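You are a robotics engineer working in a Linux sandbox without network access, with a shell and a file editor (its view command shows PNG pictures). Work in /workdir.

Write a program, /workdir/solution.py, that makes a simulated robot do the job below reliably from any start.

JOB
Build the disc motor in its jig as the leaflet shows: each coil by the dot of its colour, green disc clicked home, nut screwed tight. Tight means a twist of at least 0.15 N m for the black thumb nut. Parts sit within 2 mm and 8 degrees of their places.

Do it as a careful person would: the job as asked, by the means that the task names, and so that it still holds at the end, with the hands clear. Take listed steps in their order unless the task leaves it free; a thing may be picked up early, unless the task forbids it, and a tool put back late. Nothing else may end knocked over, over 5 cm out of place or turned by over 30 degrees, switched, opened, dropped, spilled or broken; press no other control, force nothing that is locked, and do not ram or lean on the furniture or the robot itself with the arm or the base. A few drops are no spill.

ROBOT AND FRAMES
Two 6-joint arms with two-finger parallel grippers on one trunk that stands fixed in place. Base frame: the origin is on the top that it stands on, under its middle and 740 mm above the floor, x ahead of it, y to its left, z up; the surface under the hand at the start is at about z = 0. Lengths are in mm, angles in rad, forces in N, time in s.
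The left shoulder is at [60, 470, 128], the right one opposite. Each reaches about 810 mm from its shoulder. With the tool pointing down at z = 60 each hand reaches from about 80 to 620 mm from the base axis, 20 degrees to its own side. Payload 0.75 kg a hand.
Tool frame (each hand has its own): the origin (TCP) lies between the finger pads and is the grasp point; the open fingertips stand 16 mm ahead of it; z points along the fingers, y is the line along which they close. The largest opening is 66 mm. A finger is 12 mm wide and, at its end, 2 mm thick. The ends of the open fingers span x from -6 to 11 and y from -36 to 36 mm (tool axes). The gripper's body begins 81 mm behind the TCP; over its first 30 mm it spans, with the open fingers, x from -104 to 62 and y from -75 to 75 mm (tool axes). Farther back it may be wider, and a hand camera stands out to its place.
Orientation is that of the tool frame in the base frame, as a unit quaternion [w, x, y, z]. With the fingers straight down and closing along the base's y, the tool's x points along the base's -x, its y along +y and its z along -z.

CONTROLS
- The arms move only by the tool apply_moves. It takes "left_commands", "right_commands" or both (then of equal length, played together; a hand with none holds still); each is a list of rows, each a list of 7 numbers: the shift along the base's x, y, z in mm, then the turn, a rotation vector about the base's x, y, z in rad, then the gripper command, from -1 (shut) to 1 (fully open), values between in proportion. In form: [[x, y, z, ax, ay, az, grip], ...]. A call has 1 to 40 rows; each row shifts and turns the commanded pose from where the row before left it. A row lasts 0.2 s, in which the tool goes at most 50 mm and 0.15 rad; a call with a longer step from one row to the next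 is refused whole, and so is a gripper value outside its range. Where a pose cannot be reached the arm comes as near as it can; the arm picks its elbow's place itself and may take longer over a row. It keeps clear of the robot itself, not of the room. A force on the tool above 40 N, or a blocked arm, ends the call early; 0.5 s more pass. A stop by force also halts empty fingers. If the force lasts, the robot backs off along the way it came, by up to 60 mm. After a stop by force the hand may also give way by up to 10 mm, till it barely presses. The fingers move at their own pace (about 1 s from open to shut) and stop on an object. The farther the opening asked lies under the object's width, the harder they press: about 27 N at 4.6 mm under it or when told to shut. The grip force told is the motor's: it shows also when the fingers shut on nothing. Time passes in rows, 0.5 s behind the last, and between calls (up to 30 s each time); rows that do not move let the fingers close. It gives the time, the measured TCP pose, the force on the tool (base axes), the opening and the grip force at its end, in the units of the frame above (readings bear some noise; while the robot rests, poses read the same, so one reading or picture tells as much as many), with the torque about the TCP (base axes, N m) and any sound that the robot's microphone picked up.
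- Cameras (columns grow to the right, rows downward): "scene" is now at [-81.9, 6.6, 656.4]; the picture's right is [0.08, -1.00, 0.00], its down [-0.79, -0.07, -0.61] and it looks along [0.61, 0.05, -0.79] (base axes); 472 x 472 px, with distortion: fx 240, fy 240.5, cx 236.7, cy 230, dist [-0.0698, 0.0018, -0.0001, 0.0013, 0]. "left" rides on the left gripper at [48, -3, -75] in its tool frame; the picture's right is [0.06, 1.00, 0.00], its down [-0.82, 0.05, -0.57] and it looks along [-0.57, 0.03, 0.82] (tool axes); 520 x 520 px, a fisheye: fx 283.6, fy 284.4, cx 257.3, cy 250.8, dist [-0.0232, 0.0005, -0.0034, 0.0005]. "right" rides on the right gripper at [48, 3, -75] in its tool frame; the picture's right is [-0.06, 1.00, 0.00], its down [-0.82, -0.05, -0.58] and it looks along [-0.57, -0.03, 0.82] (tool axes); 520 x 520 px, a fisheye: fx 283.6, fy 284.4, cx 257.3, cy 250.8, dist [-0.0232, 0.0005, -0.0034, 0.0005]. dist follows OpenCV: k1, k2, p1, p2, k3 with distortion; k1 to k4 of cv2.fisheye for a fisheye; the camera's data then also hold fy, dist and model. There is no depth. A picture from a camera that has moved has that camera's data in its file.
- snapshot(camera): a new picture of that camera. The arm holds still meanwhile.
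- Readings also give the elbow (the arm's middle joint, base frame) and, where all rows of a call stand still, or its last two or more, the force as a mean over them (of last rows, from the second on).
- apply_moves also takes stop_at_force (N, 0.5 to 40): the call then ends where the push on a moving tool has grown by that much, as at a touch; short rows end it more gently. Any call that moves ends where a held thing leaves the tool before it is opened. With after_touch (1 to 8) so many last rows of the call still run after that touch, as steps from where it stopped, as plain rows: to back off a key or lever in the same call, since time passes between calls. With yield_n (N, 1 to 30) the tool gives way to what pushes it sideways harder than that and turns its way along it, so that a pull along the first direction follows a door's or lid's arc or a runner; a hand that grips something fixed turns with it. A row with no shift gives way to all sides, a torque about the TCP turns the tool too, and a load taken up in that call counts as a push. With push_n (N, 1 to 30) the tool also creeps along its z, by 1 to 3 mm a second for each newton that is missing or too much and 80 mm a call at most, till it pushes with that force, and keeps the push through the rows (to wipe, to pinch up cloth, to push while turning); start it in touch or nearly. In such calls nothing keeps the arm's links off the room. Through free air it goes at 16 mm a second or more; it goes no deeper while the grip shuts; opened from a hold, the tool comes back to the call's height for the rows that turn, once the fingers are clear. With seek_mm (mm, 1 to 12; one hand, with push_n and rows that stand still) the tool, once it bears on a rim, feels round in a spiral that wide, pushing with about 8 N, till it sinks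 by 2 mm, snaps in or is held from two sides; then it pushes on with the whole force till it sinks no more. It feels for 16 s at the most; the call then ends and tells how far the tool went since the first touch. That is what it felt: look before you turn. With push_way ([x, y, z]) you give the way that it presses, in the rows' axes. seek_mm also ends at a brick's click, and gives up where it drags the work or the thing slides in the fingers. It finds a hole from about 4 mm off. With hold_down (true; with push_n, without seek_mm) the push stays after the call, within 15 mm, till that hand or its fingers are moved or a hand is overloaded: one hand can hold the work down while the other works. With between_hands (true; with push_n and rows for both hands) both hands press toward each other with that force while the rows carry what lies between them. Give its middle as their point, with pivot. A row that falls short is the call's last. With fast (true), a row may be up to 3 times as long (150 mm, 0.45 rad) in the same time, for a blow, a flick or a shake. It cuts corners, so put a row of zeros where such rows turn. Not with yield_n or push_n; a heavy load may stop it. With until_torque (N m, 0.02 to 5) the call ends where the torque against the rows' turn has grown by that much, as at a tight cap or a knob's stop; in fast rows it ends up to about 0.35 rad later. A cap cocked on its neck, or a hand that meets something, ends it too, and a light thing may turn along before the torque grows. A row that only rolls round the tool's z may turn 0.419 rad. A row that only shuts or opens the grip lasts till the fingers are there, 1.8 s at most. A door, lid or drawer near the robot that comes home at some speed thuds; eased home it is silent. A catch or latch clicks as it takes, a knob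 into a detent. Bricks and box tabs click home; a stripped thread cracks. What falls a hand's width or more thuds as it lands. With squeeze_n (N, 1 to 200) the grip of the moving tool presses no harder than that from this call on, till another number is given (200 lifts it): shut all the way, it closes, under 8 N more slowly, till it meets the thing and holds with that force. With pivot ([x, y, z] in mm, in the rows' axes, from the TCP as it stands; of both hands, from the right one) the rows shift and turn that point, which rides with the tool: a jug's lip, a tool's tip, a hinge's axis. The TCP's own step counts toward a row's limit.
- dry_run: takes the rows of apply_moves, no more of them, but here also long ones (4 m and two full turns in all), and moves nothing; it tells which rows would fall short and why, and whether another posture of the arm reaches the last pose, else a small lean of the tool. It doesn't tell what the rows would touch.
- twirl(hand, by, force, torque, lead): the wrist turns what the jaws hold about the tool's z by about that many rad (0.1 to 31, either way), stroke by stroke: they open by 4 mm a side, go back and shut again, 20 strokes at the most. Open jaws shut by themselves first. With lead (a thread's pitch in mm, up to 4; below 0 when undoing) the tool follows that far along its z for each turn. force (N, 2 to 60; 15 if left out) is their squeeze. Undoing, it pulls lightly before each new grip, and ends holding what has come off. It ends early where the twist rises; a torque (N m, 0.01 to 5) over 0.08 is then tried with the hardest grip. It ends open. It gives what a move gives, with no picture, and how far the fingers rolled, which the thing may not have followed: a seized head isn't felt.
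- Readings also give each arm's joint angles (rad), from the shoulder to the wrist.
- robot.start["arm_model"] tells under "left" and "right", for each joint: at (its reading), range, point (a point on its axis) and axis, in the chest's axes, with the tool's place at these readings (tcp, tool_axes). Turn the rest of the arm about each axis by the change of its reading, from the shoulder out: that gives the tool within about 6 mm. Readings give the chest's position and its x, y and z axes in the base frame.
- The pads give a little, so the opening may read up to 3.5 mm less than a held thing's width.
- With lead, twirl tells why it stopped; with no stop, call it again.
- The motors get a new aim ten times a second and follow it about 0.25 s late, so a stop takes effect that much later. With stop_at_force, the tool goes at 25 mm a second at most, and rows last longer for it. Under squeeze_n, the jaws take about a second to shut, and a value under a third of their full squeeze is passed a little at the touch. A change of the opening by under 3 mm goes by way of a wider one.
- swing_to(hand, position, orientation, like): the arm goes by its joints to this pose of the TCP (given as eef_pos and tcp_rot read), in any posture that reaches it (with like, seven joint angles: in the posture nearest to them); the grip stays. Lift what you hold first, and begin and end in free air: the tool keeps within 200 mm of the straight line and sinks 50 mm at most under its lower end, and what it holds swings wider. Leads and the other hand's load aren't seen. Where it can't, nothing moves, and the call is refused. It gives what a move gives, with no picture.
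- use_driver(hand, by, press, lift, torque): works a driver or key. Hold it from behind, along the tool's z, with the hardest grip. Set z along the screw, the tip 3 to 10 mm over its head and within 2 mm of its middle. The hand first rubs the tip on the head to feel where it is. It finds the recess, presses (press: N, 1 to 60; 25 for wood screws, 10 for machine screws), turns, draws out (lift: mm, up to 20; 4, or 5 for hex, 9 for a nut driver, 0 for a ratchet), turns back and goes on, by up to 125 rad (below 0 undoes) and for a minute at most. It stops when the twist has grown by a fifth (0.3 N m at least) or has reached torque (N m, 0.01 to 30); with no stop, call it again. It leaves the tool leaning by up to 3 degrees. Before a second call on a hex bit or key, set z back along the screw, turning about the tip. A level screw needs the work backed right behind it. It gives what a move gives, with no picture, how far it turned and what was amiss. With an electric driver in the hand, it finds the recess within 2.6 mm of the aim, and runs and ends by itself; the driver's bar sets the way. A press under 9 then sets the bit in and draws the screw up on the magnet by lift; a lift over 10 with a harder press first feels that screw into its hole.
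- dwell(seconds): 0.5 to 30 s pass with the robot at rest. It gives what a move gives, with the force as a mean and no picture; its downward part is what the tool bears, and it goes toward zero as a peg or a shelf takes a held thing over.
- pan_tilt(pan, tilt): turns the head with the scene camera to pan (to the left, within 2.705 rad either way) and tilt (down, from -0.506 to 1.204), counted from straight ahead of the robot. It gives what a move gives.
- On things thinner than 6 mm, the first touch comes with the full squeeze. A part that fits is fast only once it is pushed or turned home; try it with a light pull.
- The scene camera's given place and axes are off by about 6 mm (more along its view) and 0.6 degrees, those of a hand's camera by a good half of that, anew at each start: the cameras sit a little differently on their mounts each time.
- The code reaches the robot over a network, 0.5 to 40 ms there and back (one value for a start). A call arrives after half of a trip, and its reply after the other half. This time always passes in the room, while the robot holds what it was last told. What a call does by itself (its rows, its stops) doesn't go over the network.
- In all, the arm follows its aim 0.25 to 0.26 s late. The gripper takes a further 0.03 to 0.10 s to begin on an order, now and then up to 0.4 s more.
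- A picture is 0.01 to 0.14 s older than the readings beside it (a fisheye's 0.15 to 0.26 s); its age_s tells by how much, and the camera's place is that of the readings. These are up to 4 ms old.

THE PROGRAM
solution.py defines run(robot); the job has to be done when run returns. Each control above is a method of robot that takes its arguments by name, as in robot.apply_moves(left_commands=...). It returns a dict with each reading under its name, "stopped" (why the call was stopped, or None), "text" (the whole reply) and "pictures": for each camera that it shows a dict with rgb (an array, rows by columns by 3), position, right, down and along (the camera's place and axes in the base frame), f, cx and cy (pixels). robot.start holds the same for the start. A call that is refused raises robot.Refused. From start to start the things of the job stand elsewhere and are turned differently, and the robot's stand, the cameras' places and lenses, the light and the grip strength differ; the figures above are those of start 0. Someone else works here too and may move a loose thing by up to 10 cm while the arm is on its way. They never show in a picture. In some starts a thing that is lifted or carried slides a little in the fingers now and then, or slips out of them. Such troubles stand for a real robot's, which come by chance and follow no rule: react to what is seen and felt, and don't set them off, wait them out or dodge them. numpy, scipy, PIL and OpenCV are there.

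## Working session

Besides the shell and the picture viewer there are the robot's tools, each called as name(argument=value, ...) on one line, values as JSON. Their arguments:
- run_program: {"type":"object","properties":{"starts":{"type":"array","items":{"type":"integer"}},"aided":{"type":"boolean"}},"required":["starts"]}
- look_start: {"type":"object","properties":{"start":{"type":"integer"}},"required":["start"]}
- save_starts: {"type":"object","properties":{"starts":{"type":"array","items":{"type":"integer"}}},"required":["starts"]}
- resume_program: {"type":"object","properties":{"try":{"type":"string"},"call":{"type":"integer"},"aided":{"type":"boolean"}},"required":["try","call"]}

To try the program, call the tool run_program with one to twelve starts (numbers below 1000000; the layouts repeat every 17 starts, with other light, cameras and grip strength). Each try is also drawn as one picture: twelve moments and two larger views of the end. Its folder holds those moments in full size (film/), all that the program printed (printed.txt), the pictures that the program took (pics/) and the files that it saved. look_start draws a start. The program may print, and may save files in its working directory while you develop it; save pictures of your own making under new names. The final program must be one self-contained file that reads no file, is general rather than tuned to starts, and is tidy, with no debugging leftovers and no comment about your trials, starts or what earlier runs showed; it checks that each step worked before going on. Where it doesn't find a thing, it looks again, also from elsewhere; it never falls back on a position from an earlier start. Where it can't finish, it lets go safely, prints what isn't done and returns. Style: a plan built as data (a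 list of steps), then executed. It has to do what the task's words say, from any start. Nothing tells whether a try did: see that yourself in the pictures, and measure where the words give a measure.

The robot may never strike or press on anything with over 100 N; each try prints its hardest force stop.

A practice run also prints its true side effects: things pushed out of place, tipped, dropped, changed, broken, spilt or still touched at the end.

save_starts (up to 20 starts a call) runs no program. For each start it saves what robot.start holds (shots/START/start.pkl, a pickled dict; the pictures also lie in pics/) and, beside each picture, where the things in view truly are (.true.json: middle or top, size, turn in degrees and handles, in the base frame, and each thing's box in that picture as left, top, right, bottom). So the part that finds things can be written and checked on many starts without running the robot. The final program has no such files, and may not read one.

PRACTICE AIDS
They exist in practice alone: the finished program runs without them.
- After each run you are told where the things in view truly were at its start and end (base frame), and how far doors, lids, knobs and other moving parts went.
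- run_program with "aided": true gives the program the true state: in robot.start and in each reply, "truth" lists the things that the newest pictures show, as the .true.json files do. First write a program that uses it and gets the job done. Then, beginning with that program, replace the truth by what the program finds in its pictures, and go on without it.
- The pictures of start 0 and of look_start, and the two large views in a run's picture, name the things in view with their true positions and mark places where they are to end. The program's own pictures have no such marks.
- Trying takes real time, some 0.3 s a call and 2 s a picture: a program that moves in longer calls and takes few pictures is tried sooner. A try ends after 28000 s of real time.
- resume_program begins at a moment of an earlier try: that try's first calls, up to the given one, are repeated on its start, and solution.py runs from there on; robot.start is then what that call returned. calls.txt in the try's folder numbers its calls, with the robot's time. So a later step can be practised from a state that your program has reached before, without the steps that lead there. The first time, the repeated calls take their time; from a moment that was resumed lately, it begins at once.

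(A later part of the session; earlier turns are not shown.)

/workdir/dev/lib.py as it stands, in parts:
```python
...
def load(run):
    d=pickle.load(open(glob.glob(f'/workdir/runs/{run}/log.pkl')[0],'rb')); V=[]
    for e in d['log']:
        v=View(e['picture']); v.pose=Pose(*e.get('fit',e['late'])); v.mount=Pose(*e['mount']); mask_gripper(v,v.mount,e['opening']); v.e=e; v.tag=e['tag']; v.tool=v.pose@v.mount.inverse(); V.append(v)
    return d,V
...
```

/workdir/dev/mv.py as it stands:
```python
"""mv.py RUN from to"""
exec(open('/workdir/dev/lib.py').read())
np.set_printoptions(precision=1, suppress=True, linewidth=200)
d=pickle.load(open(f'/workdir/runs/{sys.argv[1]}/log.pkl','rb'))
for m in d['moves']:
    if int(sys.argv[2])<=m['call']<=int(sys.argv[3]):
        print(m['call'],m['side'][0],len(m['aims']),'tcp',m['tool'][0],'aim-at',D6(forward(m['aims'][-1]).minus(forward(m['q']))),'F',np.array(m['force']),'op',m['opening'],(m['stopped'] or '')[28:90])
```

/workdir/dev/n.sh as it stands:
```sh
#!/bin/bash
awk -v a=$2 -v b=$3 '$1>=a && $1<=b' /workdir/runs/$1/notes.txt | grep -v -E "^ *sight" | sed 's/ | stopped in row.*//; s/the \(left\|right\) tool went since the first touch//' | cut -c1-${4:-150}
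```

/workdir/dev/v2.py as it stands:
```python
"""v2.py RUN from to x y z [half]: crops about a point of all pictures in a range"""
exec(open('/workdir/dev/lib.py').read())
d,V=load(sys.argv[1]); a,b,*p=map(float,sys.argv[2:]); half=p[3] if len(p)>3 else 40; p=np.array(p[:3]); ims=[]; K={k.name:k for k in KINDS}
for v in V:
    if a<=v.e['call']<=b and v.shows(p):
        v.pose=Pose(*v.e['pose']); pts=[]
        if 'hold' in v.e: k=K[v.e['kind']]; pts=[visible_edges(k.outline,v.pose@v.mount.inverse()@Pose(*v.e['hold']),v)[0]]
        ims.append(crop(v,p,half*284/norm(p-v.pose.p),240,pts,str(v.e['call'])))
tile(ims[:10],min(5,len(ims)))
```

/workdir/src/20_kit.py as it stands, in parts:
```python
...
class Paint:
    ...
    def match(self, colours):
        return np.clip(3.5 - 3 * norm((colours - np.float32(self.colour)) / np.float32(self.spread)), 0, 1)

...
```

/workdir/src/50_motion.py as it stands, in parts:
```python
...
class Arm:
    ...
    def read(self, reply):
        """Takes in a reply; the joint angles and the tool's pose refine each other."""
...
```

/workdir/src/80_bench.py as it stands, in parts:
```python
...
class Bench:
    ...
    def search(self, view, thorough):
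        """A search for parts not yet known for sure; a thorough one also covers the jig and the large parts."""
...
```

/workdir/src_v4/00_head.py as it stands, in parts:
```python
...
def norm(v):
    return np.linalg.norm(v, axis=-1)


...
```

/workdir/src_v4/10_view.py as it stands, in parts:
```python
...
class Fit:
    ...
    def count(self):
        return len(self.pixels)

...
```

```bash
cd /workdir && dev/n.sh 034_start105 345 503; python dev/mv.py 034_start105 392 442
```

```text
  346 at part [-1.3  0.8 -0.2  0.5  0.4 -0.1]
  349 held [-0.2 -1.   0.4  0.   0.2 -0. ] 0.77 26.0
  351 held [-0.2 -0.2  2.4 -0.   0.2 -0. ] 0.62 26.0
  355 down [ 0.5  0.8  0.1  0.3 -0.1 -0.2]
  358 == nut right 0.0 slant 0.0 True [-109.5   70.8   21.8] [ 0.   0.  91.2]
  361 hover [ 0.8 -3.3  0.8 -0.2 -0.   0. ] 0.43
  369 at part [ 0.7  0.5 -1.4  0.   0.5  0.1]
  372 held [ 0.5 -0.5 -0.2  0.  -0.4 -0. ] 0.61 26.0
  374 held [-0.8  0.1  3.9 -0.4 -1.1 -0. ] 0.7 26.0
  374 SETBACK it slid in the fingers
  376 held [-0.  -0.1  0.1  0.  -0.   0. ] 0.71 26.0
  378 held [-0.1 -0.   0.2  0.  -0.   0. ] 0.7 26.0
  381 down [-0.  -0.3 -0.  -0.3  0.3 -0.2]
  389 seen nut [-109.4   71.    21.4] 0.62 0.51 True
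  389 == nut right 0.04 slant 0.0 True [-109.4   71.    21.4] [ 0.   0.  91.2]
  392 hover [-1.8 -1.3  2.3 -0.1  0.2  0. ] 0.42
  398 at part [-0.7  0.6 -2.6 -0.1  0.3  0.2]
  401 held [ 0.5  0.6  0.8 -0.   0.  -0. ] 0.59 26.0
  403 held [-0.3  0.2  1.2 -0.   0.2 -0. ] 0.77 26.0
  406 settled [-0.2  0.1 13.6  0.2  0.   0.1]
  406    at [-0.2  0.1 13.6  0.2  0.   0.1]
  407    at [ 0.6  1.  10.3 -0.2 -0.   0. ]
  408 SEEK : [-1.7, -2.0, -3.0]
  408    at [-1.1 -0.9  7.3  0.1 -0.3  0.4]
  409 SEEK : [0.5, -0.4, -0.5]
  409    at [-0.4 -0.8  6.9  2.  -1.   1.5]
  411 held [-0.5  0.   0.3 -0.   0.1 -0. ] 0.58 26.0
  411    at [-0.3 -0.4  6.7  1.9 -0.9  1.2]
  412 stroke False 2.52 0.07 [-0.8  1.2 95.6] 5.22 26.0 685.2
  420 centred 0.03 [ 0.  -0.6 95.5] 694.9
  422 stroke False 4.89 0.05 [ -4.6  10.5 106.8] 3.48 26.0 704.3
  433 centred 0.04 [ 2.7 -2.5 95.7] 716.4
  437 SETBACK it does not tighten
393 r 1 tcp [-110.5   70.3   53.8] aim-at [-1.2  1.2 -2.9 -0.3 -0.2  0.2] F [-2.4 -5.1  0.2] op 42.0 
394 r 4 tcp [-112.    69.6   34.9] aim-at [-2.6 -2.5 -5.6 -0.8 -0.   0.6] F [0.5 0.9 2.1] op 42.0 
395 r 1 tcp [-111.9   68.1   34.3] aim-at [-1.9  0.   6.8  0.6 -0.4  0.5] F [ 1.   4.2 -1.3] op 42.0 
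396 r 1 tcp [-111.6   68.    35.1] aim-at [-1.6  1.7  8.9  1.2 -0.4  0.5] F [ 0.7  1.4 -2.7] op 42.0 
397 r 1 tcp [-111.8   69.6   37.5] aim-at [-1.9  1.5  8.   1.1 -0.3  0.4] F [ 1.2  2.5 -1.9] op 42.0 
398 r 3 tcp [-111.7   70.3   30.3] aim-at [-2.  -2.4 -7.8 -1.1 -0.   0.4] F [-0.2 -0.1  7.4] op 42.0 
399 r 2 tcp [-110.5   68.6   30.2] aim-at [-3.3 -0.7 -7.6 -0.7  0.   0.5] F [-0.7 -5.   5.9] op 26.0 
400 r 6 tcp [-110.5   68.6   49.8] aim-at [-2.   3.8 11.1  1.4 -0.5  0.4] F [ 0.4 -0.5 -2.5] op 26.0 
402 r 15 tcp [  2.5  -0.3 127.3] aim-at [-1.1 -2.4 -8.6 -0.8  0.   0.4] F [0.3 0.9 1.2] op 26.0 
404 r 2 tcp [ -0.3   0.  118.5] aim-at [-1.7 -1.4  5.   0.5 -0.9  0.1] F [3.8 4.6 0.9] op 26.0 
405 r 1 tcp [ -0.7  -1.2 119.8] aim-at [-1.9 -1.3  7.6  0.2 -0.7  0. ] F [ 3.4  5.2 -0.5] op 26.0 
406 r 1 tcp [ -0.3  -0.1 120.2] aim-at [-1.1 -0.4  7.2  0.4 -0.8  0. ] F [ 3.4  4.3 -0.1] op 26.0 
407 r 4 tcp [  0.5   0.9 116.9] aim-at [ -1.   -1.2 -13.3  -1.6   0.3   0.1] F [-2.3 -5.3 11.4] op 26.0 
408 r 2 tcp [ -1.3  -1.1 113.9] aim-at [  0.8   0.8 -10.3  -1.8   0.5  -0.3] F [-0.1  0.2  1.9] op 26.0 ): it sank and bears again, or is held from two sides; the com
409 r 2 tcp [ -0.8  -1.5 113.5] aim-at [-0.3  0.4  0.5 -1.9  0.6 -1.4] F [0.  2.2 2.3] op 26.0 
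410 r 3 tcp [ -0.9  -1.5 113.6] aim-at [-0.3 -2.5 -7.9 -0.9  0.5  0.2] F [0.6 3.5 9.5] op 26.0 
412 r 19 tcp [ -1.   -0.3 111.5] aim-at [-0.2 -4.  -5.4 -4.2  0.1 -0.2] F [ 2.6  7.9 10.5] op 26.0 
413 r 3 tcp [ -0.6  -0.6 111.5] aim-at [ 0.   0.5  0.5 -2.7 -0.5  0.6] F [1.3 2.8 7.2] op 26.0 
414 r 2 tcp [  0.9  -4.5 107.4] aim-at [-1.4  4.4  4.6 -2.3 -0.6  0.7] F [0.  1.6 1.6] op 44.1 
415 r 13 tcp [ 1.8 -6.3 99.2] aim-at [-2.6  6.1 12.  -0.6  1.5  1.5] F [2.6 5.3 0.6] op 44.1 
416 r 2 tcp [  0.6 -12.7 107.5] aim-at [-2.8 13.8 15.2 -0.1  0.9  1.2] F [-1.2 -3.5 -9.4] op 44.1 
417 r 2 tcp [  1.2  -7.5 107. ] aim-at [-7.9 10.5 -0.1  0.9  0.9  2. ] F [ -3.4  -8.9 -12.1] op 43.9 
418 r 1 tcp [  1.   -2.3 107.1] aim-at [-5.9  8.1 14.1  2.2 -0.3  1.2] F [  1.8  -0.3 -12.8] op 43.7 
419 r 1 tcp [ -0.4   0.5 108.9] aim-at [-4.8  6.  15.6  1.9 -0.8  1. ] F [  2.    1.  -13.9] op 43.7 
420 r 1 tcp [  0.1  -0.9 111.5] aim-at [-4.2  5.3 12.8  1.4 -0.8  0.6] F [  2.2  -0.2 -15.1] op 43.7 
421 r 2 tcp [ -4.    3.6 115.8] aim-at [-0.   0.9  8.4  0.6 -0.6  0.3] F [  1.    0.6 -13.4] op 26.0 
422 r 36 tcp [ -3.8  10.  122.7] aim-at [-0.2 -5.6  2.1  0.7 -3.6 -0.5] F [  3.2   5.9 -11.2] op 26.0 
423 r 3 tcp [ -5.5  11.6 129.1] aim-at [ 1.8 -1.4 -5.7  0.1 -3.1  0.5] F [ -5.1  -6.4 -13.4] op 26.0 
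424 r 2 tcp [ -4.8  11.  129.8] aim-at [ 1.1 -0.8 -6.5  0.2 -3.   0.5] F [ -4.9  -5.5 -11.5] op 44.1 
425 r 13 tcp [ -3.4  17.7 135.7] aim-at [ -0.3  -7.5 -12.8  -2.2   1.1   0.4] F [3.1 5.  0. ] op 44.1 
426 r 3 tcp [ -2.4   7.3 121.1] aim-at [  2.9 -11.2 -16.1  -3.2   0.7  -0.3] F [1.3 7.3 2.7] op 44.5 
427 r 2 tcp [ -4.1   4.5 120.3] aim-at [  5.9 -11.9 -19.2  -3.5   1.   -0.8] F [0.  6.2 2.5] op 44.7 
428 r 1 tcp [ -2.9   1.6 118.8] aim-at [  5.9  -9.9 -17.5  -2.6   1.5  -0.8] F [-3.   1.7  3. ] op 44.7 
429 r 1 tcp [ -2.2   2.5 114.5] aim-at [  5.3  -7.7 -13.3  -1.6   1.4  -0.8] F [-2.2  3.6  3.9] op 44.7 
430 r 1 tcp [  2.7  -1.4 111. ] aim-at [  0.3  -4.6 -10.3  -1.7   0.6  -0.5] F [-2.7  3.   2.1] op 44.7 
431 r 1 tcp [  2.8  -2.8 109.3] aim-at [-3.5 -1.2 -8.8 -0.9  1.2  0.3] F [-2.   1.7  0.6] op 44.3 
432 r 1 tcp [  2.8  -2.  111.6] aim-at [-5.   1.4  3.9  0.6  0.3  0.6] F [ 2.4  6.1 -2.1] op 44.1 
433 r 1 tcp [  2.8  -2.3 111.7] aim-at [-5.6  1.3  3.8  0.3  0.1  0.7] F [ 2.1  6.7 -1.3] op 44.3 
434 r 2 tcp [  1.6  -2.3 112.8] aim-at [-4.4  1.3  2.8  0.1  0.1  0.7] F [ 0.9  4.5 -0.6] op 0.0 
435 r 3 tcp [  2.4  -4.  113.4] aim-at [-0.8  1.8 -0.7  0.3 -0.1  0.1] F [-4.4 -0.1  1.2] op 0.0 
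436 r 2 tcp [  4.2  -5.4 113.5] aim-at [-2.7  3.1 -0.8  0.4 -0.1  0.4] F [-2.5 -1.  -0.9] op 8.0 
437 r 8 tcp [  9.6  -7.3 148.3] aim-at [-7.9  5.1  5.7  1.  -0.   0.9] F [-0.1  0.  -2.4] op 8.0 
438 r 28 tcp [-29.3 -57.9 128.2] aim-at [-10.3   3.7  -0.3   0.8  -0.7   0.9] F [ 2.5  3.7 -0.2] op 65.7 
440 r 4 tcp [-29.4 -52.9 112. ] aim-at [-5.2  1.4 -5.2 -0.5 -0.4  0.6] F [ 0.5 -0.4  1.2] op 65.7 
442 r 11 tcp [ 17.3 -56.8 115.1] aim-at [ 0.1 -0.1 -1.6 -0.  -0.3  0.3] F [-3.1 -3.4  0.3] op 65.7 
```

```bash
cd /workdir && python - <<'E'
import pickle,glob,numpy as np
np.set_printoptions(precision=1,suppress=True,linewidth=200)
for r in sorted(glob.glob('runs/03[24]_start*')):
    d=pickle.load(open(r+'/log.pkl','rb')); M=d['moves']; out=[]
    for i,m in enumerate(M):
        if m['tag']=='nut' and len(m['aims'])>5 and m['q'][5]-m['q0'][5]<-2 and abs(m['aims'][-1]-m['a0'])[:5].max()<1e-9:
            tip=lambda m:(m['tool'][0]+16*m['tool'][1][:,2])
            out.append(f"{tip(M[i-2])[2]:.0f}>{tip(M[i-1])[2]:.0f}>{tip(m)[2]:.0f}/{np.linalg.norm(tip(m)[:2]):.0f}")
    print(r[5:],M[-1]['side'][0],*out)
E
ls runs/034_start105/film; grep -n "" runs/034_start105/calls.txt | sed -n '412,418p' | cut -c1-200
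```

```text
032_start47 r 92>88>81/7 98>98>97/3 96>96>96/2 95>95>95/3 95>95>96/3 93>93>93/3 92>92>92/1 92>92>92/0
032_start48 r
032_start49 r 98>98>97/2 97>98>97/2 97>97>97/2 95>95>95/1 94>95>95/2 94>96>96/0 95>97>96/1 89>89>87/1
032_start50 r 97>97>97/1 96>95>97/1 96>96>98/1 96>96>97/2 93>93>96/0 91>91>92/1 90>90>91/2 90>90>91/1
032_start53 r 97>97>97/1 98>98>99/0 93>93>94/3 96>96>97/1 95>94>96/3 93>93>91/2 91>91>91/3 91>91>90/1
032_start55 r 97>94>88/8 96>97>97/5 95>95>95/2 94>93>95/3 94>94>94/2 94>94>93/2 92>93>93/0 92>92>92/0
032_start61 r 97>97>97/2 97>97>97/2 96>96>96/1 96>96>96/1 95>96>96/3 92>92>92/2 92>92>92/1 92>93>91/2
032_start62 r 98>98>98/2 97>98>98/1 97>97>97/2 90>90>91/4 93>94>94/1 93>93>94/3 95>97>94/1
032_start71 r 99>99>99/1 97>97>98/1 97>97>98/0 93>93>94/1 93>93>94/3 92>91>92/2 91>91>91/2 91>91>91/0
034_start102 l 97>97>96/4 98>98>97/2 97>98>96/1 95>98>95/1 95>99>96/1 96>98>97/1 93>93>92/1 92>92>93/2
034_start103 r 97>97>97/1 97>97>96/2 96>97>96/2 96>96>96/2 95>96>96/2 91>91>91/1 92>92>93/1 92>92>92/2
034_start104 r 96>96>98/2 97>97>98/1 97>97>99/2 94>94>95/1 94>93>96/2 93>93>93/2 92>92>91/1
034_start105 l 96>92>83/5 113>114>120/19
034_start106 r 98>98>99/1 93>93>95/2 95>96>98/1 97>98>100/2 94>94>94/0 93>93>93/1 93>93>93/2 93>93>94/1
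034_start107 r 97>97>95/2 96>96>92/3 97>97>96/1 96>96>97/1 93>95>94/1 93>93>93/1 93>93>92/1 91>91>90/2
034_start108 r
034_start109 r 97>97>96/2 96>96>96/2 95>96>96/1 96>96>95/3 95>95>94/2 95>95>95/1 92>91>91/3
034_start111 r 97>97>97/3 97>97>97/2 96>97>96/2 95>95>95/1 95>95>95/2 94>94>94/3 93>93>93/3 92>92>93/0
034_start112 r 98>98>87/9 95>95>91/5 96>96>95/1 94>94>92/3 92>92>91/2 93>93>92/1 90>90>89/2 91>91>91/0
034_start113 r 97>98>96/3 100>102>99/5 98>99>97/2 96>98>97/2 94>95>94/2 94>94>92/2 91>91>90/2 94>94>92/2
034_start114 r 96>96>96/1 96>96>95/0 94>95>95/3 94>94>95/1 91>93>93/2 92>92>92/2 92>92>90/1
00_0s.png
01_27s.png
02_79s.png
03_118s.png
04_158s.png
05_204s.png
06_291s.png
07_370s.png
08_458s.png
09_566s.png
10_801s.png
11_900s.png
412:412 685.2 s apply_moves
413:413 686.3 s apply_moves
414:414 687.5 s apply_moves
415:415 690.6 s apply_moves
416:416 691.5 s apply_moves
417:417 692.4 s apply_moves
418:418 693.2 s apply_moves
```

View /workdir/runs/034_start105/film.png

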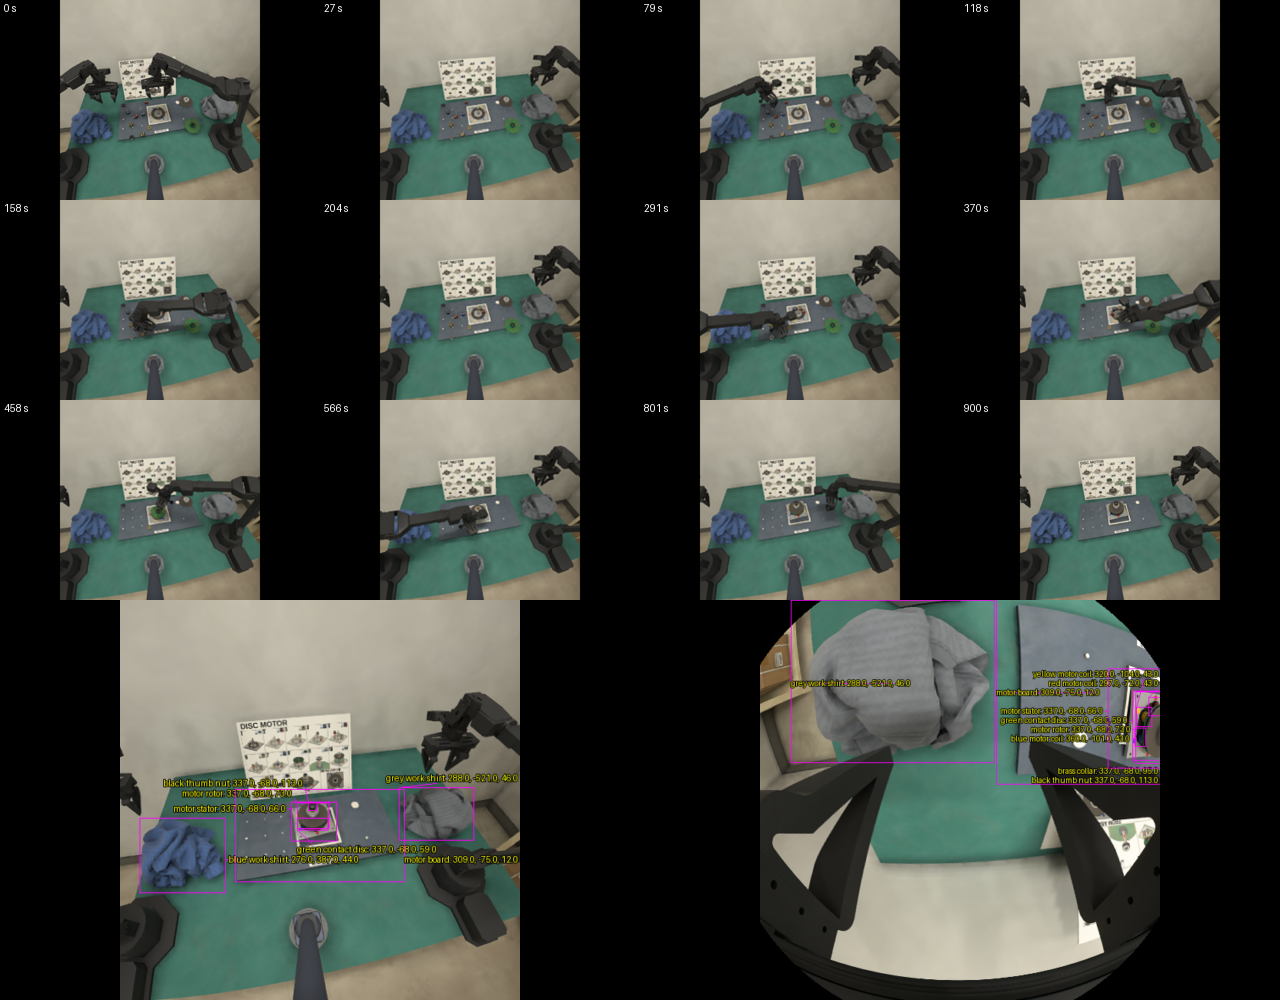

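```bash
cd /workdir && python - <<'E'
import pickle,glob,numpy as np,re,collections
np.set_printoptions(precision=1,suppress=True,linewidth=200)
C=collections.Counter()
for r in sorted(glob.glob('runs/03[24]_start*')):
    d=pickle.load(open(r+'/log.pkl','rb')); M=d['moves']
    for i,m in enumerate(M):
        if 'push_n' in m['k']:
            t=' | '.join(l for l in m['text'].split('\n') if not l.startswith(('left_','right_','chest','head','time')))
            key=re.sub(r'[-\d.]+','#',t)[:260]; C[key]+=1
            if m['tag']=='nut':
                j=next((j for j in range(i,len(M)) if 'until_torque' in M[j]['k']),None)
                print(r[5:],m['call'],list(C).index(key),round(m['time']-M[i-1]['time'],1),np.array(m['force']),'next',np.array(M[i+1]['force']),'slack',np.array(M[j+1]['force']) if j else '')
for i,(k,v) in enumerate(C.items()): print(i,v,k)
E
```

```text
032_start47 363 0 16.7 [-5.9 -6.6  9.6] next [-6.4 -7.1 15.3] slack [-4. -4. 13.]
032_start50 370 2 11.2 [-0.7 -1.3 -1.7] next [-2.6 -2.9  5.8] slack [-2.7 -3.1 -3.4]
032_start55 394 0 16.7 [-1.8  1.7 10.5] next [-1.6  2.5 16.3] slack [-0.2  3.7 10.2]
032_start61 436 2 11.4 [1.4 0.6 2.3] next [1.5 1.2 6.1] slack [-0.2 -0.8 -3.5]
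032_start62 399 2 11.3 [-1.  -1.2  0.9] next [0.7 1.7 6.9] slack [0.2 1.7 1. ]
032_start71 335 2 11.1 [0.8 0.7 2.1] next [ 2.  10.2  7.4] slack [ 0.1 -0.5 -4.3]
032_start71 336 0 17.1 [ 2.  10.2  7.4] next [ 0.5  1.4 -2.1] slack [ 0.1 -0.5 -4.3]
032_start71 345 2 13.7 [0.5 0.4 2.4] next [ 6.  -4.1  4.1] slack [ 0.1 -0.5 -4.3]
032_start71 346 0 17.1 [ 6.  -4.1  4.1] next [ 0.8 -0.8 -1.5] slack [ 0.1 -0.5 -4.3]
032_start71 356 2 12.4 [ 0.  -0.4 -0.2] next [-1.1 -1.8  5.1] slack [ 0.1 -0.5 -4.3]
034_start102 363 1 5.6 [ 3.5 -4.7  5.4] next [-0.9  2.5  4.3] slack [-3.2  6.2 -2.7]
034_start103 407 2 10.9 [1.2 1.4 1.9] next [-0.7 -1.   5.7] slack [-3.  -2.9 -3.9]
034_start105 408 2 11.1 [-0.1  0.2  1.9] next [0.  2.2 2.3] slack [1.3 2.8 7.2]
034_start105 409 0 17.3 [0.  2.2 2.3] next [0.6 3.5 9.5] slack [1.3 2.8 7.2]
034_start109 380 2 11.3 [-0.2  0.2  1.7] next [-1.1 -1.7  3.4] slack [-2.3 -1.7 -3.9]
034_start111 406 2 10.7 [1.3 0.9 1.8] next [1.5 0.7 8.2] slack [-2.6 -2.7 -2.1]
034_start112 364 2 7.7 [0.7 0.5 2.3] next [ -5.6 -11.9   9.7] slack [-2.  -8.1 14.6]
034_start112 365 0 17.1 [ -5.6 -11.9   9.7] next [-4.7 -9.4 16.1] slack [-2.  -8.1 14.6]
034_start114 413 2 11.3 [2.3 3.5 2.8] next [-0.3 -1.9  3.7] slack [-1.6 -3.  -1.4]
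0 10 right joints allow a turn about the tool's z of: [#, #] | the right tool went since the first touch: [#, #, #]
1 39 left joints allow a turn about the tool's z of: [#, #] | the left tool went since the first touch: [#, #, #] | stopped in row # (left hand): it sank and bears again, or is held from two sides; the commanded pose is now the measured one
2 35 right joints allow a turn about the tool's z of: [#, #] | the right tool went since the first touch: [#, #, #] | stopped in row # (right hand): it sank and bears again, or is held from two sides; the commanded pose is now the measured one
3 5 left joints allow a turn about the tool's z of: [#, #] | the left tool went since the first touch: [#, #, #]
```

```bash
cd /workdir && python - <<'E'
import glob,re
for r in sorted(glob.glob('runs/03[124]_start*')):
    L=open(r+'/notes.txt').read().split('STEP nut')
    if len(L)<2: continue
    o=[]
    for l in L[1].split('\n'):
        if m:=re.search(r'    at \[(.*)\]',l): o.append(m[1].split()[2])
        if m:=re.search(r'SEEK.*touch: \[(.*?)\]',l): o.append('S'+m[1].split(',')[2].strip()+('' if 'stopped' in l else 'T'))
        if 'settled' in l: o.append('|')
    print(r[5:],*o)
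E
python - <<'E'
import glob,re
for r in sorted(glob.glob('/workdir/runs/03[124]_start*')):
    for S in open(r+'/notes.txt').read().split('STEP ')[1:]:
        if S.startswith('nut'): continue
        o=[]
        for l in S.split('\n'):
            if m:=re.search(r'    at \[(.*)\]',l): o.append(m[1].split()[2])
            if m:=re.search(r'(\d+) SEEK.*touch: \[(.*?)\]',l): o.append(m[1]+'S'+m[2].split(',')[2].strip()+('' if 'stopped' in l else 'T'))
            if 'settled' in l: o.append('|')
        if any(x.endswith('T') for x in o) or o.count('|')>1: print(r[14:],S.split('\n')[0],*o)
E
```

```text
031_start34 | 13.8 9.9 S-0.1T 9.8 S-0.1T 9.7 | 14. 6.5 6.1
031_start35 | 14. 9.9 S-3.5 6.5 7.2
031_start36 | 14.7 9.4 S-3.1 6.4 6.1
031_start38 | 12.9 9.5 S-2.5 6.9 6.9
031_start39 | 13.2 9.8 S-3.4T 6.3 7.
031_start40 | 14.5 6.9 6.3
031_start41 | 14.9 6.4 6.2
031_start42 | 14.6 10.4 S-3.2 6.9 6.8
031_start43 | 12.4 9.7 S-3.1 6.7 6.3
031_start44 | 15.3 6.9 6.8
031_start45 | 13.5 10. S-3.2 6.9 6.7
031_start46 | 16.4 10. S-3.7 6.4 5.4
032_start47 | 13.6 9.5 S-3.4T 6. 5.8
032_start49 | 13.6 7. 6.7
032_start50 | 13.2 9.5 S-3.0 6.6 5.8
032_start53 | 12.3 6.2 6.2
032_start55 | 12. 9.9 S-3.2T 6.6 6.6
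032_start61 | 13.8 9.4 S-3.0 6.5 5.7
032_start62 | 14.1 9.6 S-3.1 6.8 6.9
032_start71 | 13.9 10.9 S-2.9 7.9 S-0.3T 7.6 | 14.1 11.4 S-3.1 8.1 S-0.6T 7.4 | 15.3 10. S-3.1 7.1 6.9
034_start102 | 13.8 9.3 S-2.5 6.7 6.8
034_start103 | 13.9 9.8 S-3.1 6.6 6.8
034_start104 | 14.1 6.6 6.3
034_start105 | 13.6 10.3 S-3.0 7.3 S-0.5T 6.9 6.7
034_start106 | 14.7 6.7 5.9
034_start107 | 14.1 6.2 5.9
034_start109 | 13.9 9.3 S-3.0 6.4 6.1
034_start111 | 15. 9.5 S-3.0 6.7 6.5
034_start112 | 12.7 10.1 S-2.9 7.4 S-0.5T 6.8 6.3
034_start113 | 14.2 6.4 6.6
034_start114 | 14.5 9.7 S-3.4 6.5 6.4
031_start34 blue coil 586 | 22. 15.8 187S-0.1T -0.3 0.
031_start39 red coil 232 | 23. 16.3 65S-3.1T 13.3 3.3 0.9 9.9
032_start48 red coil 243 | 24.8 14. 11.9 16. | 20.9 17.9 100S-17.6 0.5 0.5
032_start49 yellow coil 303 | 22.4 16.5 98S0.2T 0.8 1.
032_start53 blue coil 697 | 22.2 16.5 238S-2.9 13.8 13.7 12.8 | 23.4 12.4 5.7 0.5 0.6
032_start61 blue coil 592 | 22.3 17.8 199S-6.0 11.9 15.1 201S-6.9T 8.2 0.6 5.3 | 23. 16.5 294S-16.0 0.3 0.5
034_start106 yellow coil 422 | 22.2 15.7 122S0.0T -0.1 0.6
034_start106 blue coil 1410 | 25.4 19. 307S-2.7T 16.3 16.7 309S-0.5T 16.3 | 21.2 17. 346S0.0T 1. 0.8
034_start107 blue coil 507 | 21.2 17.4 122S-7.6T 9.7 0.1 3.2
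034_start107 blue coil 803 | 22.9 16.8 204S0.1T 0.7 1.
034_start108 blue coil 513 | 20.9 18.1 122S-9.5 8.4 8. 9.1 | 24. 16.4 157S-14.6 1.4 0.6
034_start111 blue coil 739 | 21.8 18.2 194S-9.3T 8.5 5.8 1. 7.7 | 23.8 10.3 0.3 0.3
034_start113 blue coil 530 | 20.4 15.7 126S-3.5 12.3 12.4 15.6 | 22.8 11. 6. -0. 0.4
034_start114 blue coil 497 | 21.7 16.5 129S-7.3 9.2 5.8 3.5 7.2 | 20.3 9.7 0. 0.1
```

```bash
cd /workdir && dev/n.sh 034_start108 205 310; grep -E "seen|==|SETBACK" runs/034_start108/notes.txt | head -16 | cut -c1-120
```

```text
  207 settled [ 0.6  0.  20.9 -0.3  0.3 -0.1]
  207    at [ 0.6  0.  20.9 -0.3  0.3 -0.1]
  208    at [ 2.8 -2.1 18.9 -0.5 -0.3 -0.8]
  209 SEEK : [-2.7, 2.5, -18.4]
  209    at [-0.1  0.5  0.4 -0.5 -0.4 -1. ]
  211 held [ 0.1  0.  -0.2 -0.   0.5  0.1] 0.81 22.8
  211    at [-0.4  0.3  0.5 -0.3  0.1 -1.1]
  215 check [-0.2 -0.   0.4  0.2  0.1 -0.5] 0.8
  215 STEP blue coil 965
  215 == blue coil left 13.7 slant 115.87 False [118.9 141.2  26.9] [-180.   80.   12.]
  217 hover [ 0.2 -0.5 -1.4  0.2  0.6  0.1] 0.7
  222 at part [ 0.7 -1.   0.3  0.1  0.1  0.3]
  225 held [ 0.8 -0.7 -1.4 -0.   0.1 -4.3] 0.67 25.0
  227 held [ 0.2 -0.1 -0.4 -0.  -0.1 -0.8] 0.68 25.0
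  228 down [-1.2 -1.  17.3 -0.6 -0.  -0.3]
  251 seen blue coil [-180.1   39.8   12. ] 91.5 0.53 False
  26 seen green disc [ -23.8 -195.4   22.1] 0.72 0.66 False
  35 seen red coil [ 23.1 200.   24.4] 0.07 0.76 False
  35 seen yellow coil [-124.5  135.    24.4] 0.23 0.77 False
  35 seen bearing [-126.4  267.8   19.3] 0.19 0.75 False
  35 seen nut [102.  228.1  21.3] 0.11 0.58 False
  37 seen collar [158.8 279.6   4.2] 0.09 0.83 False
  37 seen red coil [ 69.5 120.5  24.4] 0.21 0.79 False
  37 seen yellow coil [-37.1 167.4  24.4] 0.17 0.63 False
  37 seen blue coil [112.5 159.5  24.5] 0.37 0.76 False
  37 seen blue coil [ -0.3 120.7  24.4] 0.2 0.72 False
  37 seen nut [101.  228.5  21.3] 0.08 0.59 False
  41 seen nut [100.2 228.8  21.4] 0.21 0.72 False
  41 == red coil right 3.1 slant 24.0 True [ 69.5 120.5  24.4] [  0. -40.  25.]
  70 == yellow coil right 0.82 slant 12.0 True [-124.5  135.    24.4] [ 34.6 -20.   25. ]
  101 == blue coil left 4.59 slant 42.0 True [112.5 159.5  24.5] [34.6 20.  25. ]
  126 SETBACK it slid in the fingers
```

```bash
cd /workdir && python dev/v2.py 034_start108 0 228 -164 41 27 80; cp pics/m1.png pics/m2.png;  python dev/v2.py 034_start108 226 275 -174 57 27 70; python dev/mv.py 034_start108 224 233; dev/n.sh 034_start108 118 140
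```

```text
224 l 6 tcp [121.2 143.   50.9] aim-at [ 3.3 -2.8 13.  -0.8 -0.9  0.4] F [-0.2  0.4 -2.9] op 25.0 
226 l 15 tcp [-180.7   65.4   42.8] aim-at [ -2.6   5.7 -11.7   1.1   0.6   0.2] F [ 0.3 -0.3  2.1] op 25.0 
228 l 2 tcp [-181.1   66.9   35.2] aim-at [  1.5   6.  -14.5   1.6   0.7   0.7] F [-1.4  2.5 10.1] op 25.0 
229 l 3 tcp [-181.4   66.1   35.3] aim-at [ 0.3  0.7 -0.1  0.1  0.3  0.1] F [ 0.1 -2.1  1.5] op 25.0 
230 l 2 tcp [-183.9   65.3   36.5] aim-at [ 2.8  1.6 -1.3  0.3  0.4  0.6] F [-0.2 -1.7  0.7] op 34.1 
231 l 8 tcp [-182.1   65.4   68.8] aim-at [ 2.6 -1.6  8.6 -1.1  0.1  0.8] F [ 0.6  0.9 -2.9] op 33.8 
232 l 20 tcp [-60.9 507.3 263. ] aim-at [-1.5  3.  -4.4 -0.1  0.6  0.8] F [ 3.2 -0.3  3.3] op 33.8 
233 r 21 tcp [-191.8   47.9   44.3] aim-at [-4.9  7.1  2.2  0.4 -0.   0.3] F [-0.6 -5.   1.4] op 66.0 
  120 settled [-0.2  0.3 20.9 -0.2 -0.1 -0.3]
  120    at [-0.2  0.3 20.9 -0.2 -0.1 -0.3]
  121    at [ 2.  -1.3 18.1 -0.7 -0.7 -0.4]
  122 SEEK : [5.6, 0.6, -9.5]
  122    at [ 8.5 -2.1  8.4 -1.7 -2.  -0.3]
  123    at [ 9.8 -4.9  8.  -2.6 -2.4 -0.1]
  125 held [-2.7  1.7  1.4  2.2 54.6  7.3] 0.48 25.0
  125    at [13.  -6.9  9.1 45.8 22.6 -7.1]
  126 SETBACK it slid in the fingers
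  128 held [ 1.3 -1.8 -2.4 -3.2  2.4 -8.1] 0.65 25.0
  130 held [ 0.2  0.  -0.1 -0.   0.2 -0.1] 0.67 25.0
  134 down [ 1.3 -1.2  0.6 -0.2  0.9  1. ]
```

View /workdir/pics/m2.png

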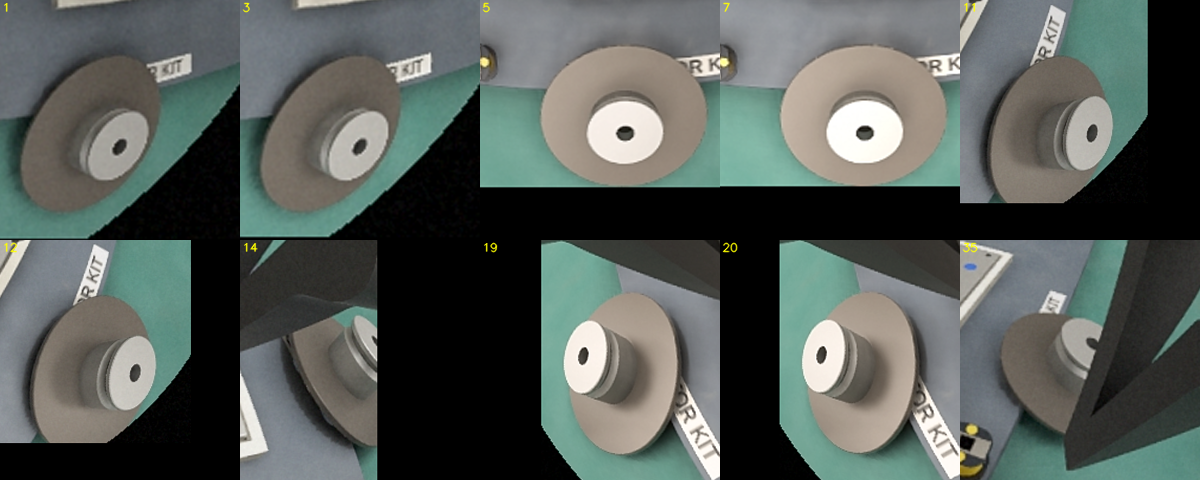

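View /workdir/pics/m1.png

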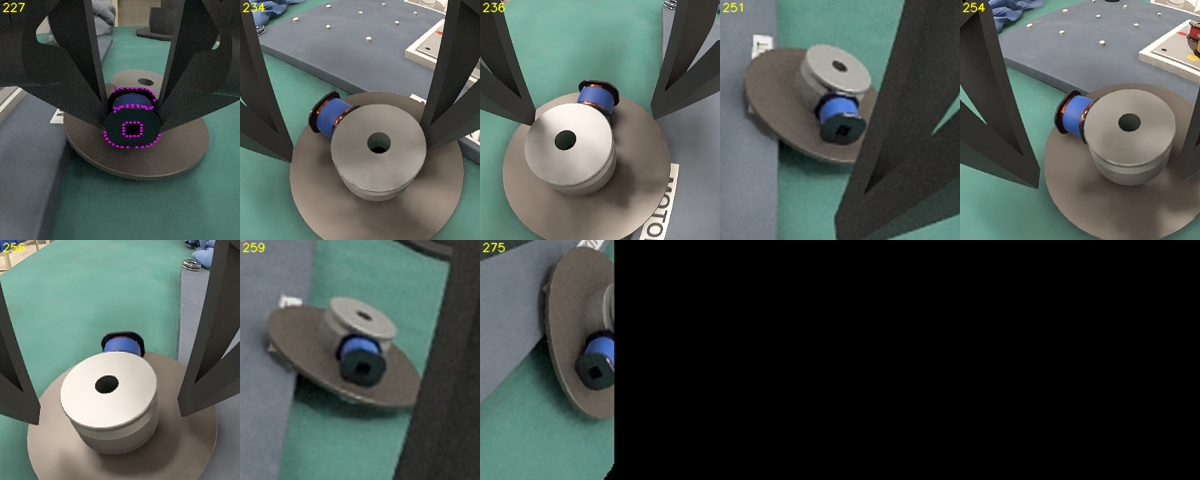

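```bash
cd /workdir && cat > dev/st.py <<'E'
import glob,re,sys,numpy as np,collections,pickle
np.set_printoptions(precision=1,suppress=True,linewidth=200)
T=collections.defaultdict(list)
for r in sorted(sum((glob.glob('/workdir/runs/'+a) for a in sys.argv[1:]),[])):
    E={e['call']:e for e in pickle.load(open(r+'/log.pkl','rb'))['log']}
    for S in open(r+'/notes.txt').read().split(' == ')[1:]:
        m=re.match(r'(.*?) (left|right) (\S+) slant (\S+) True \[(.*?)\] \[(.*?)\]',S)
        if not m or 'settled' not in S: continue
        at=[np.array(x.split(),float) for x in re.findall(r'    at \[(.*?)\]',S)]
        h=E[int(re.search(r'(\d+) held',S)[1])]['hold'][1][:,2]; lean=np.degrees(np.arctan2(h[0],-h[2]))
        lean=min([0,12,24,34,42,-12,-24,-34,-42],key=lambda l:abs(l-lean))
        T[(m[1] if 'coil' not in m[1] else 'coil',m[2],lean,m[6] if 'coil' in m[1] and abs(lean)>20 else '')].append((at[1][:2]-at[0][:2],'SEEK' in S,'SETBACK' in S,r[-3:]))
for k,v in sorted(T.items()): print(k,len(v),'drift',np.mean([x[0] for x in v],0),np.std([x[0] for x in v],0),'seek',sum(x[1] for x in v),'setback',sum(x[2] for x in v),*[x[3] for x in v if x[2]])
E
python dev/st.py '03[124]_start*' '028_start*'
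```

```text
('bearing', 'left', -34, '') 13 drift [0.2 0.5] [1.2 0.6] seek 7 setback 0
('bearing', 'left', -24, '') 3 drift [ 0.2 -0.2] [1.1 0.7] seek 1 setback 0
('bearing', 'left', -12, '') 3 drift [ 1.3 -0.5] [0.  0.2] seek 2 setback 0
('bearing', 'left', 24, '') 1 drift [-0.4  0.1] [0. 0.] seek 0 setback 0
('bearing', 'left', 34, '') 2 drift [1.7 0. ] [0.6 0. ] seek 1 setback 0
('bearing', 'right', -24, '') 3 drift [ 0.9 -0.9] [0.4 0.5] seek 0 setback 0
('bearing', 'right', -12, '') 5 drift [-0.  -0.2] [0.6 0.3] seek 1 setback 0
('bearing', 'right', 0, '') 12 drift [-0.2  0.8] [0.8 0.9] seek 5 setback 0
('coil', 'left', -42, ' 34.6 -20.   25. ') 2 drift [0.1 0.2] [0.6 0.6] seek 0 setback 0
('coil', 'left', -42, '34.6 20.  25. ') 15 drift [ 0.5 -0.3] [0.7 0.7] seek 6 setback 3 t18 108 113
('coil', 'left', -34, '  0. -40.  25.') 1 drift [ 0.5 -0.3] [0. 0.] seek 1 setback 0
('coil', 'left', -34, '-34.6 -20.   25. ') 21 drift [ 0.4 -0.7] [0.9 0.9] seek 16 setback 4 t53 t61 106 111
('coil', 'left', -34, '34.6 20.  25. ') 5 drift [ 0.1 -1. ] [0.6 0.8] seek 5 setback 1 114
('coil', 'left', -24, '  0. -40.  25.') 2 drift [-1.2  0.8] [0.5 0.2] seek 0 setback 0
('coil', 'left', -24, ' 0. 40. 25.') 28 drift [ 0.5 -0.4] [0.8 0.8] seek 16 setback 0
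('coil', 'left', -24, '-34.6  20.   25. ') 12 drift [ 0.1 -0.2] [0.7 0.8] seek 4 setback 0
('coil', 'left', -12, '') 31 drift [-0.1 -0.1] [0.7 0.8] seek 13 setback 0
('coil', 'left', 0, '') 8 drift [ 1.1 -0.3] [0.9 0.8] seek 5 setback 0
('coil', 'left', 12, '') 3 drift [ 1.  -0.4] [0.2 0.4] seek 2 setback 0
('coil', 'left', 42, ' 0. 40. 25.') 1 drift [-0.2  0. ] [0. 0.] seek 0 setback 1 t48
('coil', 'right', -42, '  0. -40.  25.') 1 drift [0.5 0.6] [0. 0.] seek 0 setback 1 t48
('coil', 'right', -42, '-34.6 -20.   25. ') 5 drift [0.  0.1] [0.6 0.5] seek 2 setback 0
('coil', 'right', -34, '  0. -40.  25.') 8 drift [0.  0.2] [0.7 0.5] seek 4 setback 0
('coil', 'right', -34, '-34.6 -20.   25. ') 5 drift [0.9 1.3] [1.2 1.6] seek 3 setback 0
('coil', 'right', -24, '  0. -40.  25.') 16 drift [-0.1  0.4] [0.7 0.9] seek 6 setback 0
('coil', 'right', -24, ' 34.6 -20.   25. ') 9 drift [-0.   0.2] [0.7 0.4] seek 0 setback 0
('coil', 'right', -24, '-34.6  20.   25. ') 4 drift [-0.5 -0.2] [0.3 0.3] seek 0 setback 0
('coil', 'right', -24, '-34.6 -20.   25. ') 6 drift [ 0.  -0.2] [0.3 0.2] seek 1 setback 0
('coil', 'right', -12, '') 33 drift [-0.1  0.3] [0.6 0.5] seek 9 setback 0
('coil', 'right', 0, '') 18 drift [0.5 0.4] [0.8 0.7] seek 11 setback 0
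('coil', 'right', 12, '') 32 drift [-0.1  0. ] [0.5 0.6] seek 6 setback 0
('coil', 'right', 24, '  0. -40.  25.') 8 drift [-0.   0.6] [0.5 0.4] seek 4 setback 0
('coil', 'right', 24, ' 34.6 -20.   25. ') 1 drift [-0.2  1.4] [0. 0.] seek 0 setback 0
('collar', 'left', -34, '') 10 drift [ 0.3 -0.5] [1.1 0.6] seek 3 setback 0
('collar', 'left', -24, '') 5 drift [-1.1  0.2] [1.2 0.7] seek 2 setback 0
('collar', 'left', -12, '') 4 drift [ 1.  -0.2] [0.3 0.7] seek 1 setback 0
('collar', 'right', -34, '') 2 drift [-2.  -0.8] [0.5 0.1] seek 0 setback 0
('collar', 'right', -24, '') 6 drift [-1.   0.6] [0.8 0.8] seek 0 setback 0
('collar', 'right', -12, '') 8 drift [0.4 0.2] [0.7 0.8] seek 1 setback 0
('collar', 'right', 0, '') 7 drift [ 0.3 -0.2] [0.6 0.8] seek 0 setback 0
('green disc', 'left', -42, '') 1 drift [0.6 1. ] [0. 0.] seek 0 setback 0
('green disc', 'right', -24, '') 3 drift [-0.2  0.6] [0.6 0.2] seek 0 setback 0
('green disc', 'right', -12, '') 2 drift [-0.9  0.8] [0.8 0.3] seek 0 setback 0
('green disc', 'right', 0, '') 11 drift [ 0.  -0.2] [1.  0.9] seek 0 setback 0
('green disc', 'right', 12, '') 25 drift [-0.1  0.4] [1.4 1.1] seek 0 setback 0
('nut', 'left', 0, '') 4 drift [ 1.2 -0.1] [0.7 0.7] seek 4 setback 0
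('nut', 'right', 0, '') 37 drift [0.2 0.5] [0.8 0.8] seek 26 setback 1 105
('rotor', 'left', -42, '') 1 drift [-0.7  2. ] [0. 0.] seek 0 setback 0
('rotor', 'right', -24, '') 3 drift [-0.3  1. ] [0.6 1.3] seek 1 setback 0
('rotor', 'right', -12, '') 2 drift [0.3 1.7] [0.9 1. ] seek 0 setback 0
('rotor', 'right', 0, '') 36 drift [0.3 0.3] [1.  1.1] seek 3 setback 0
```

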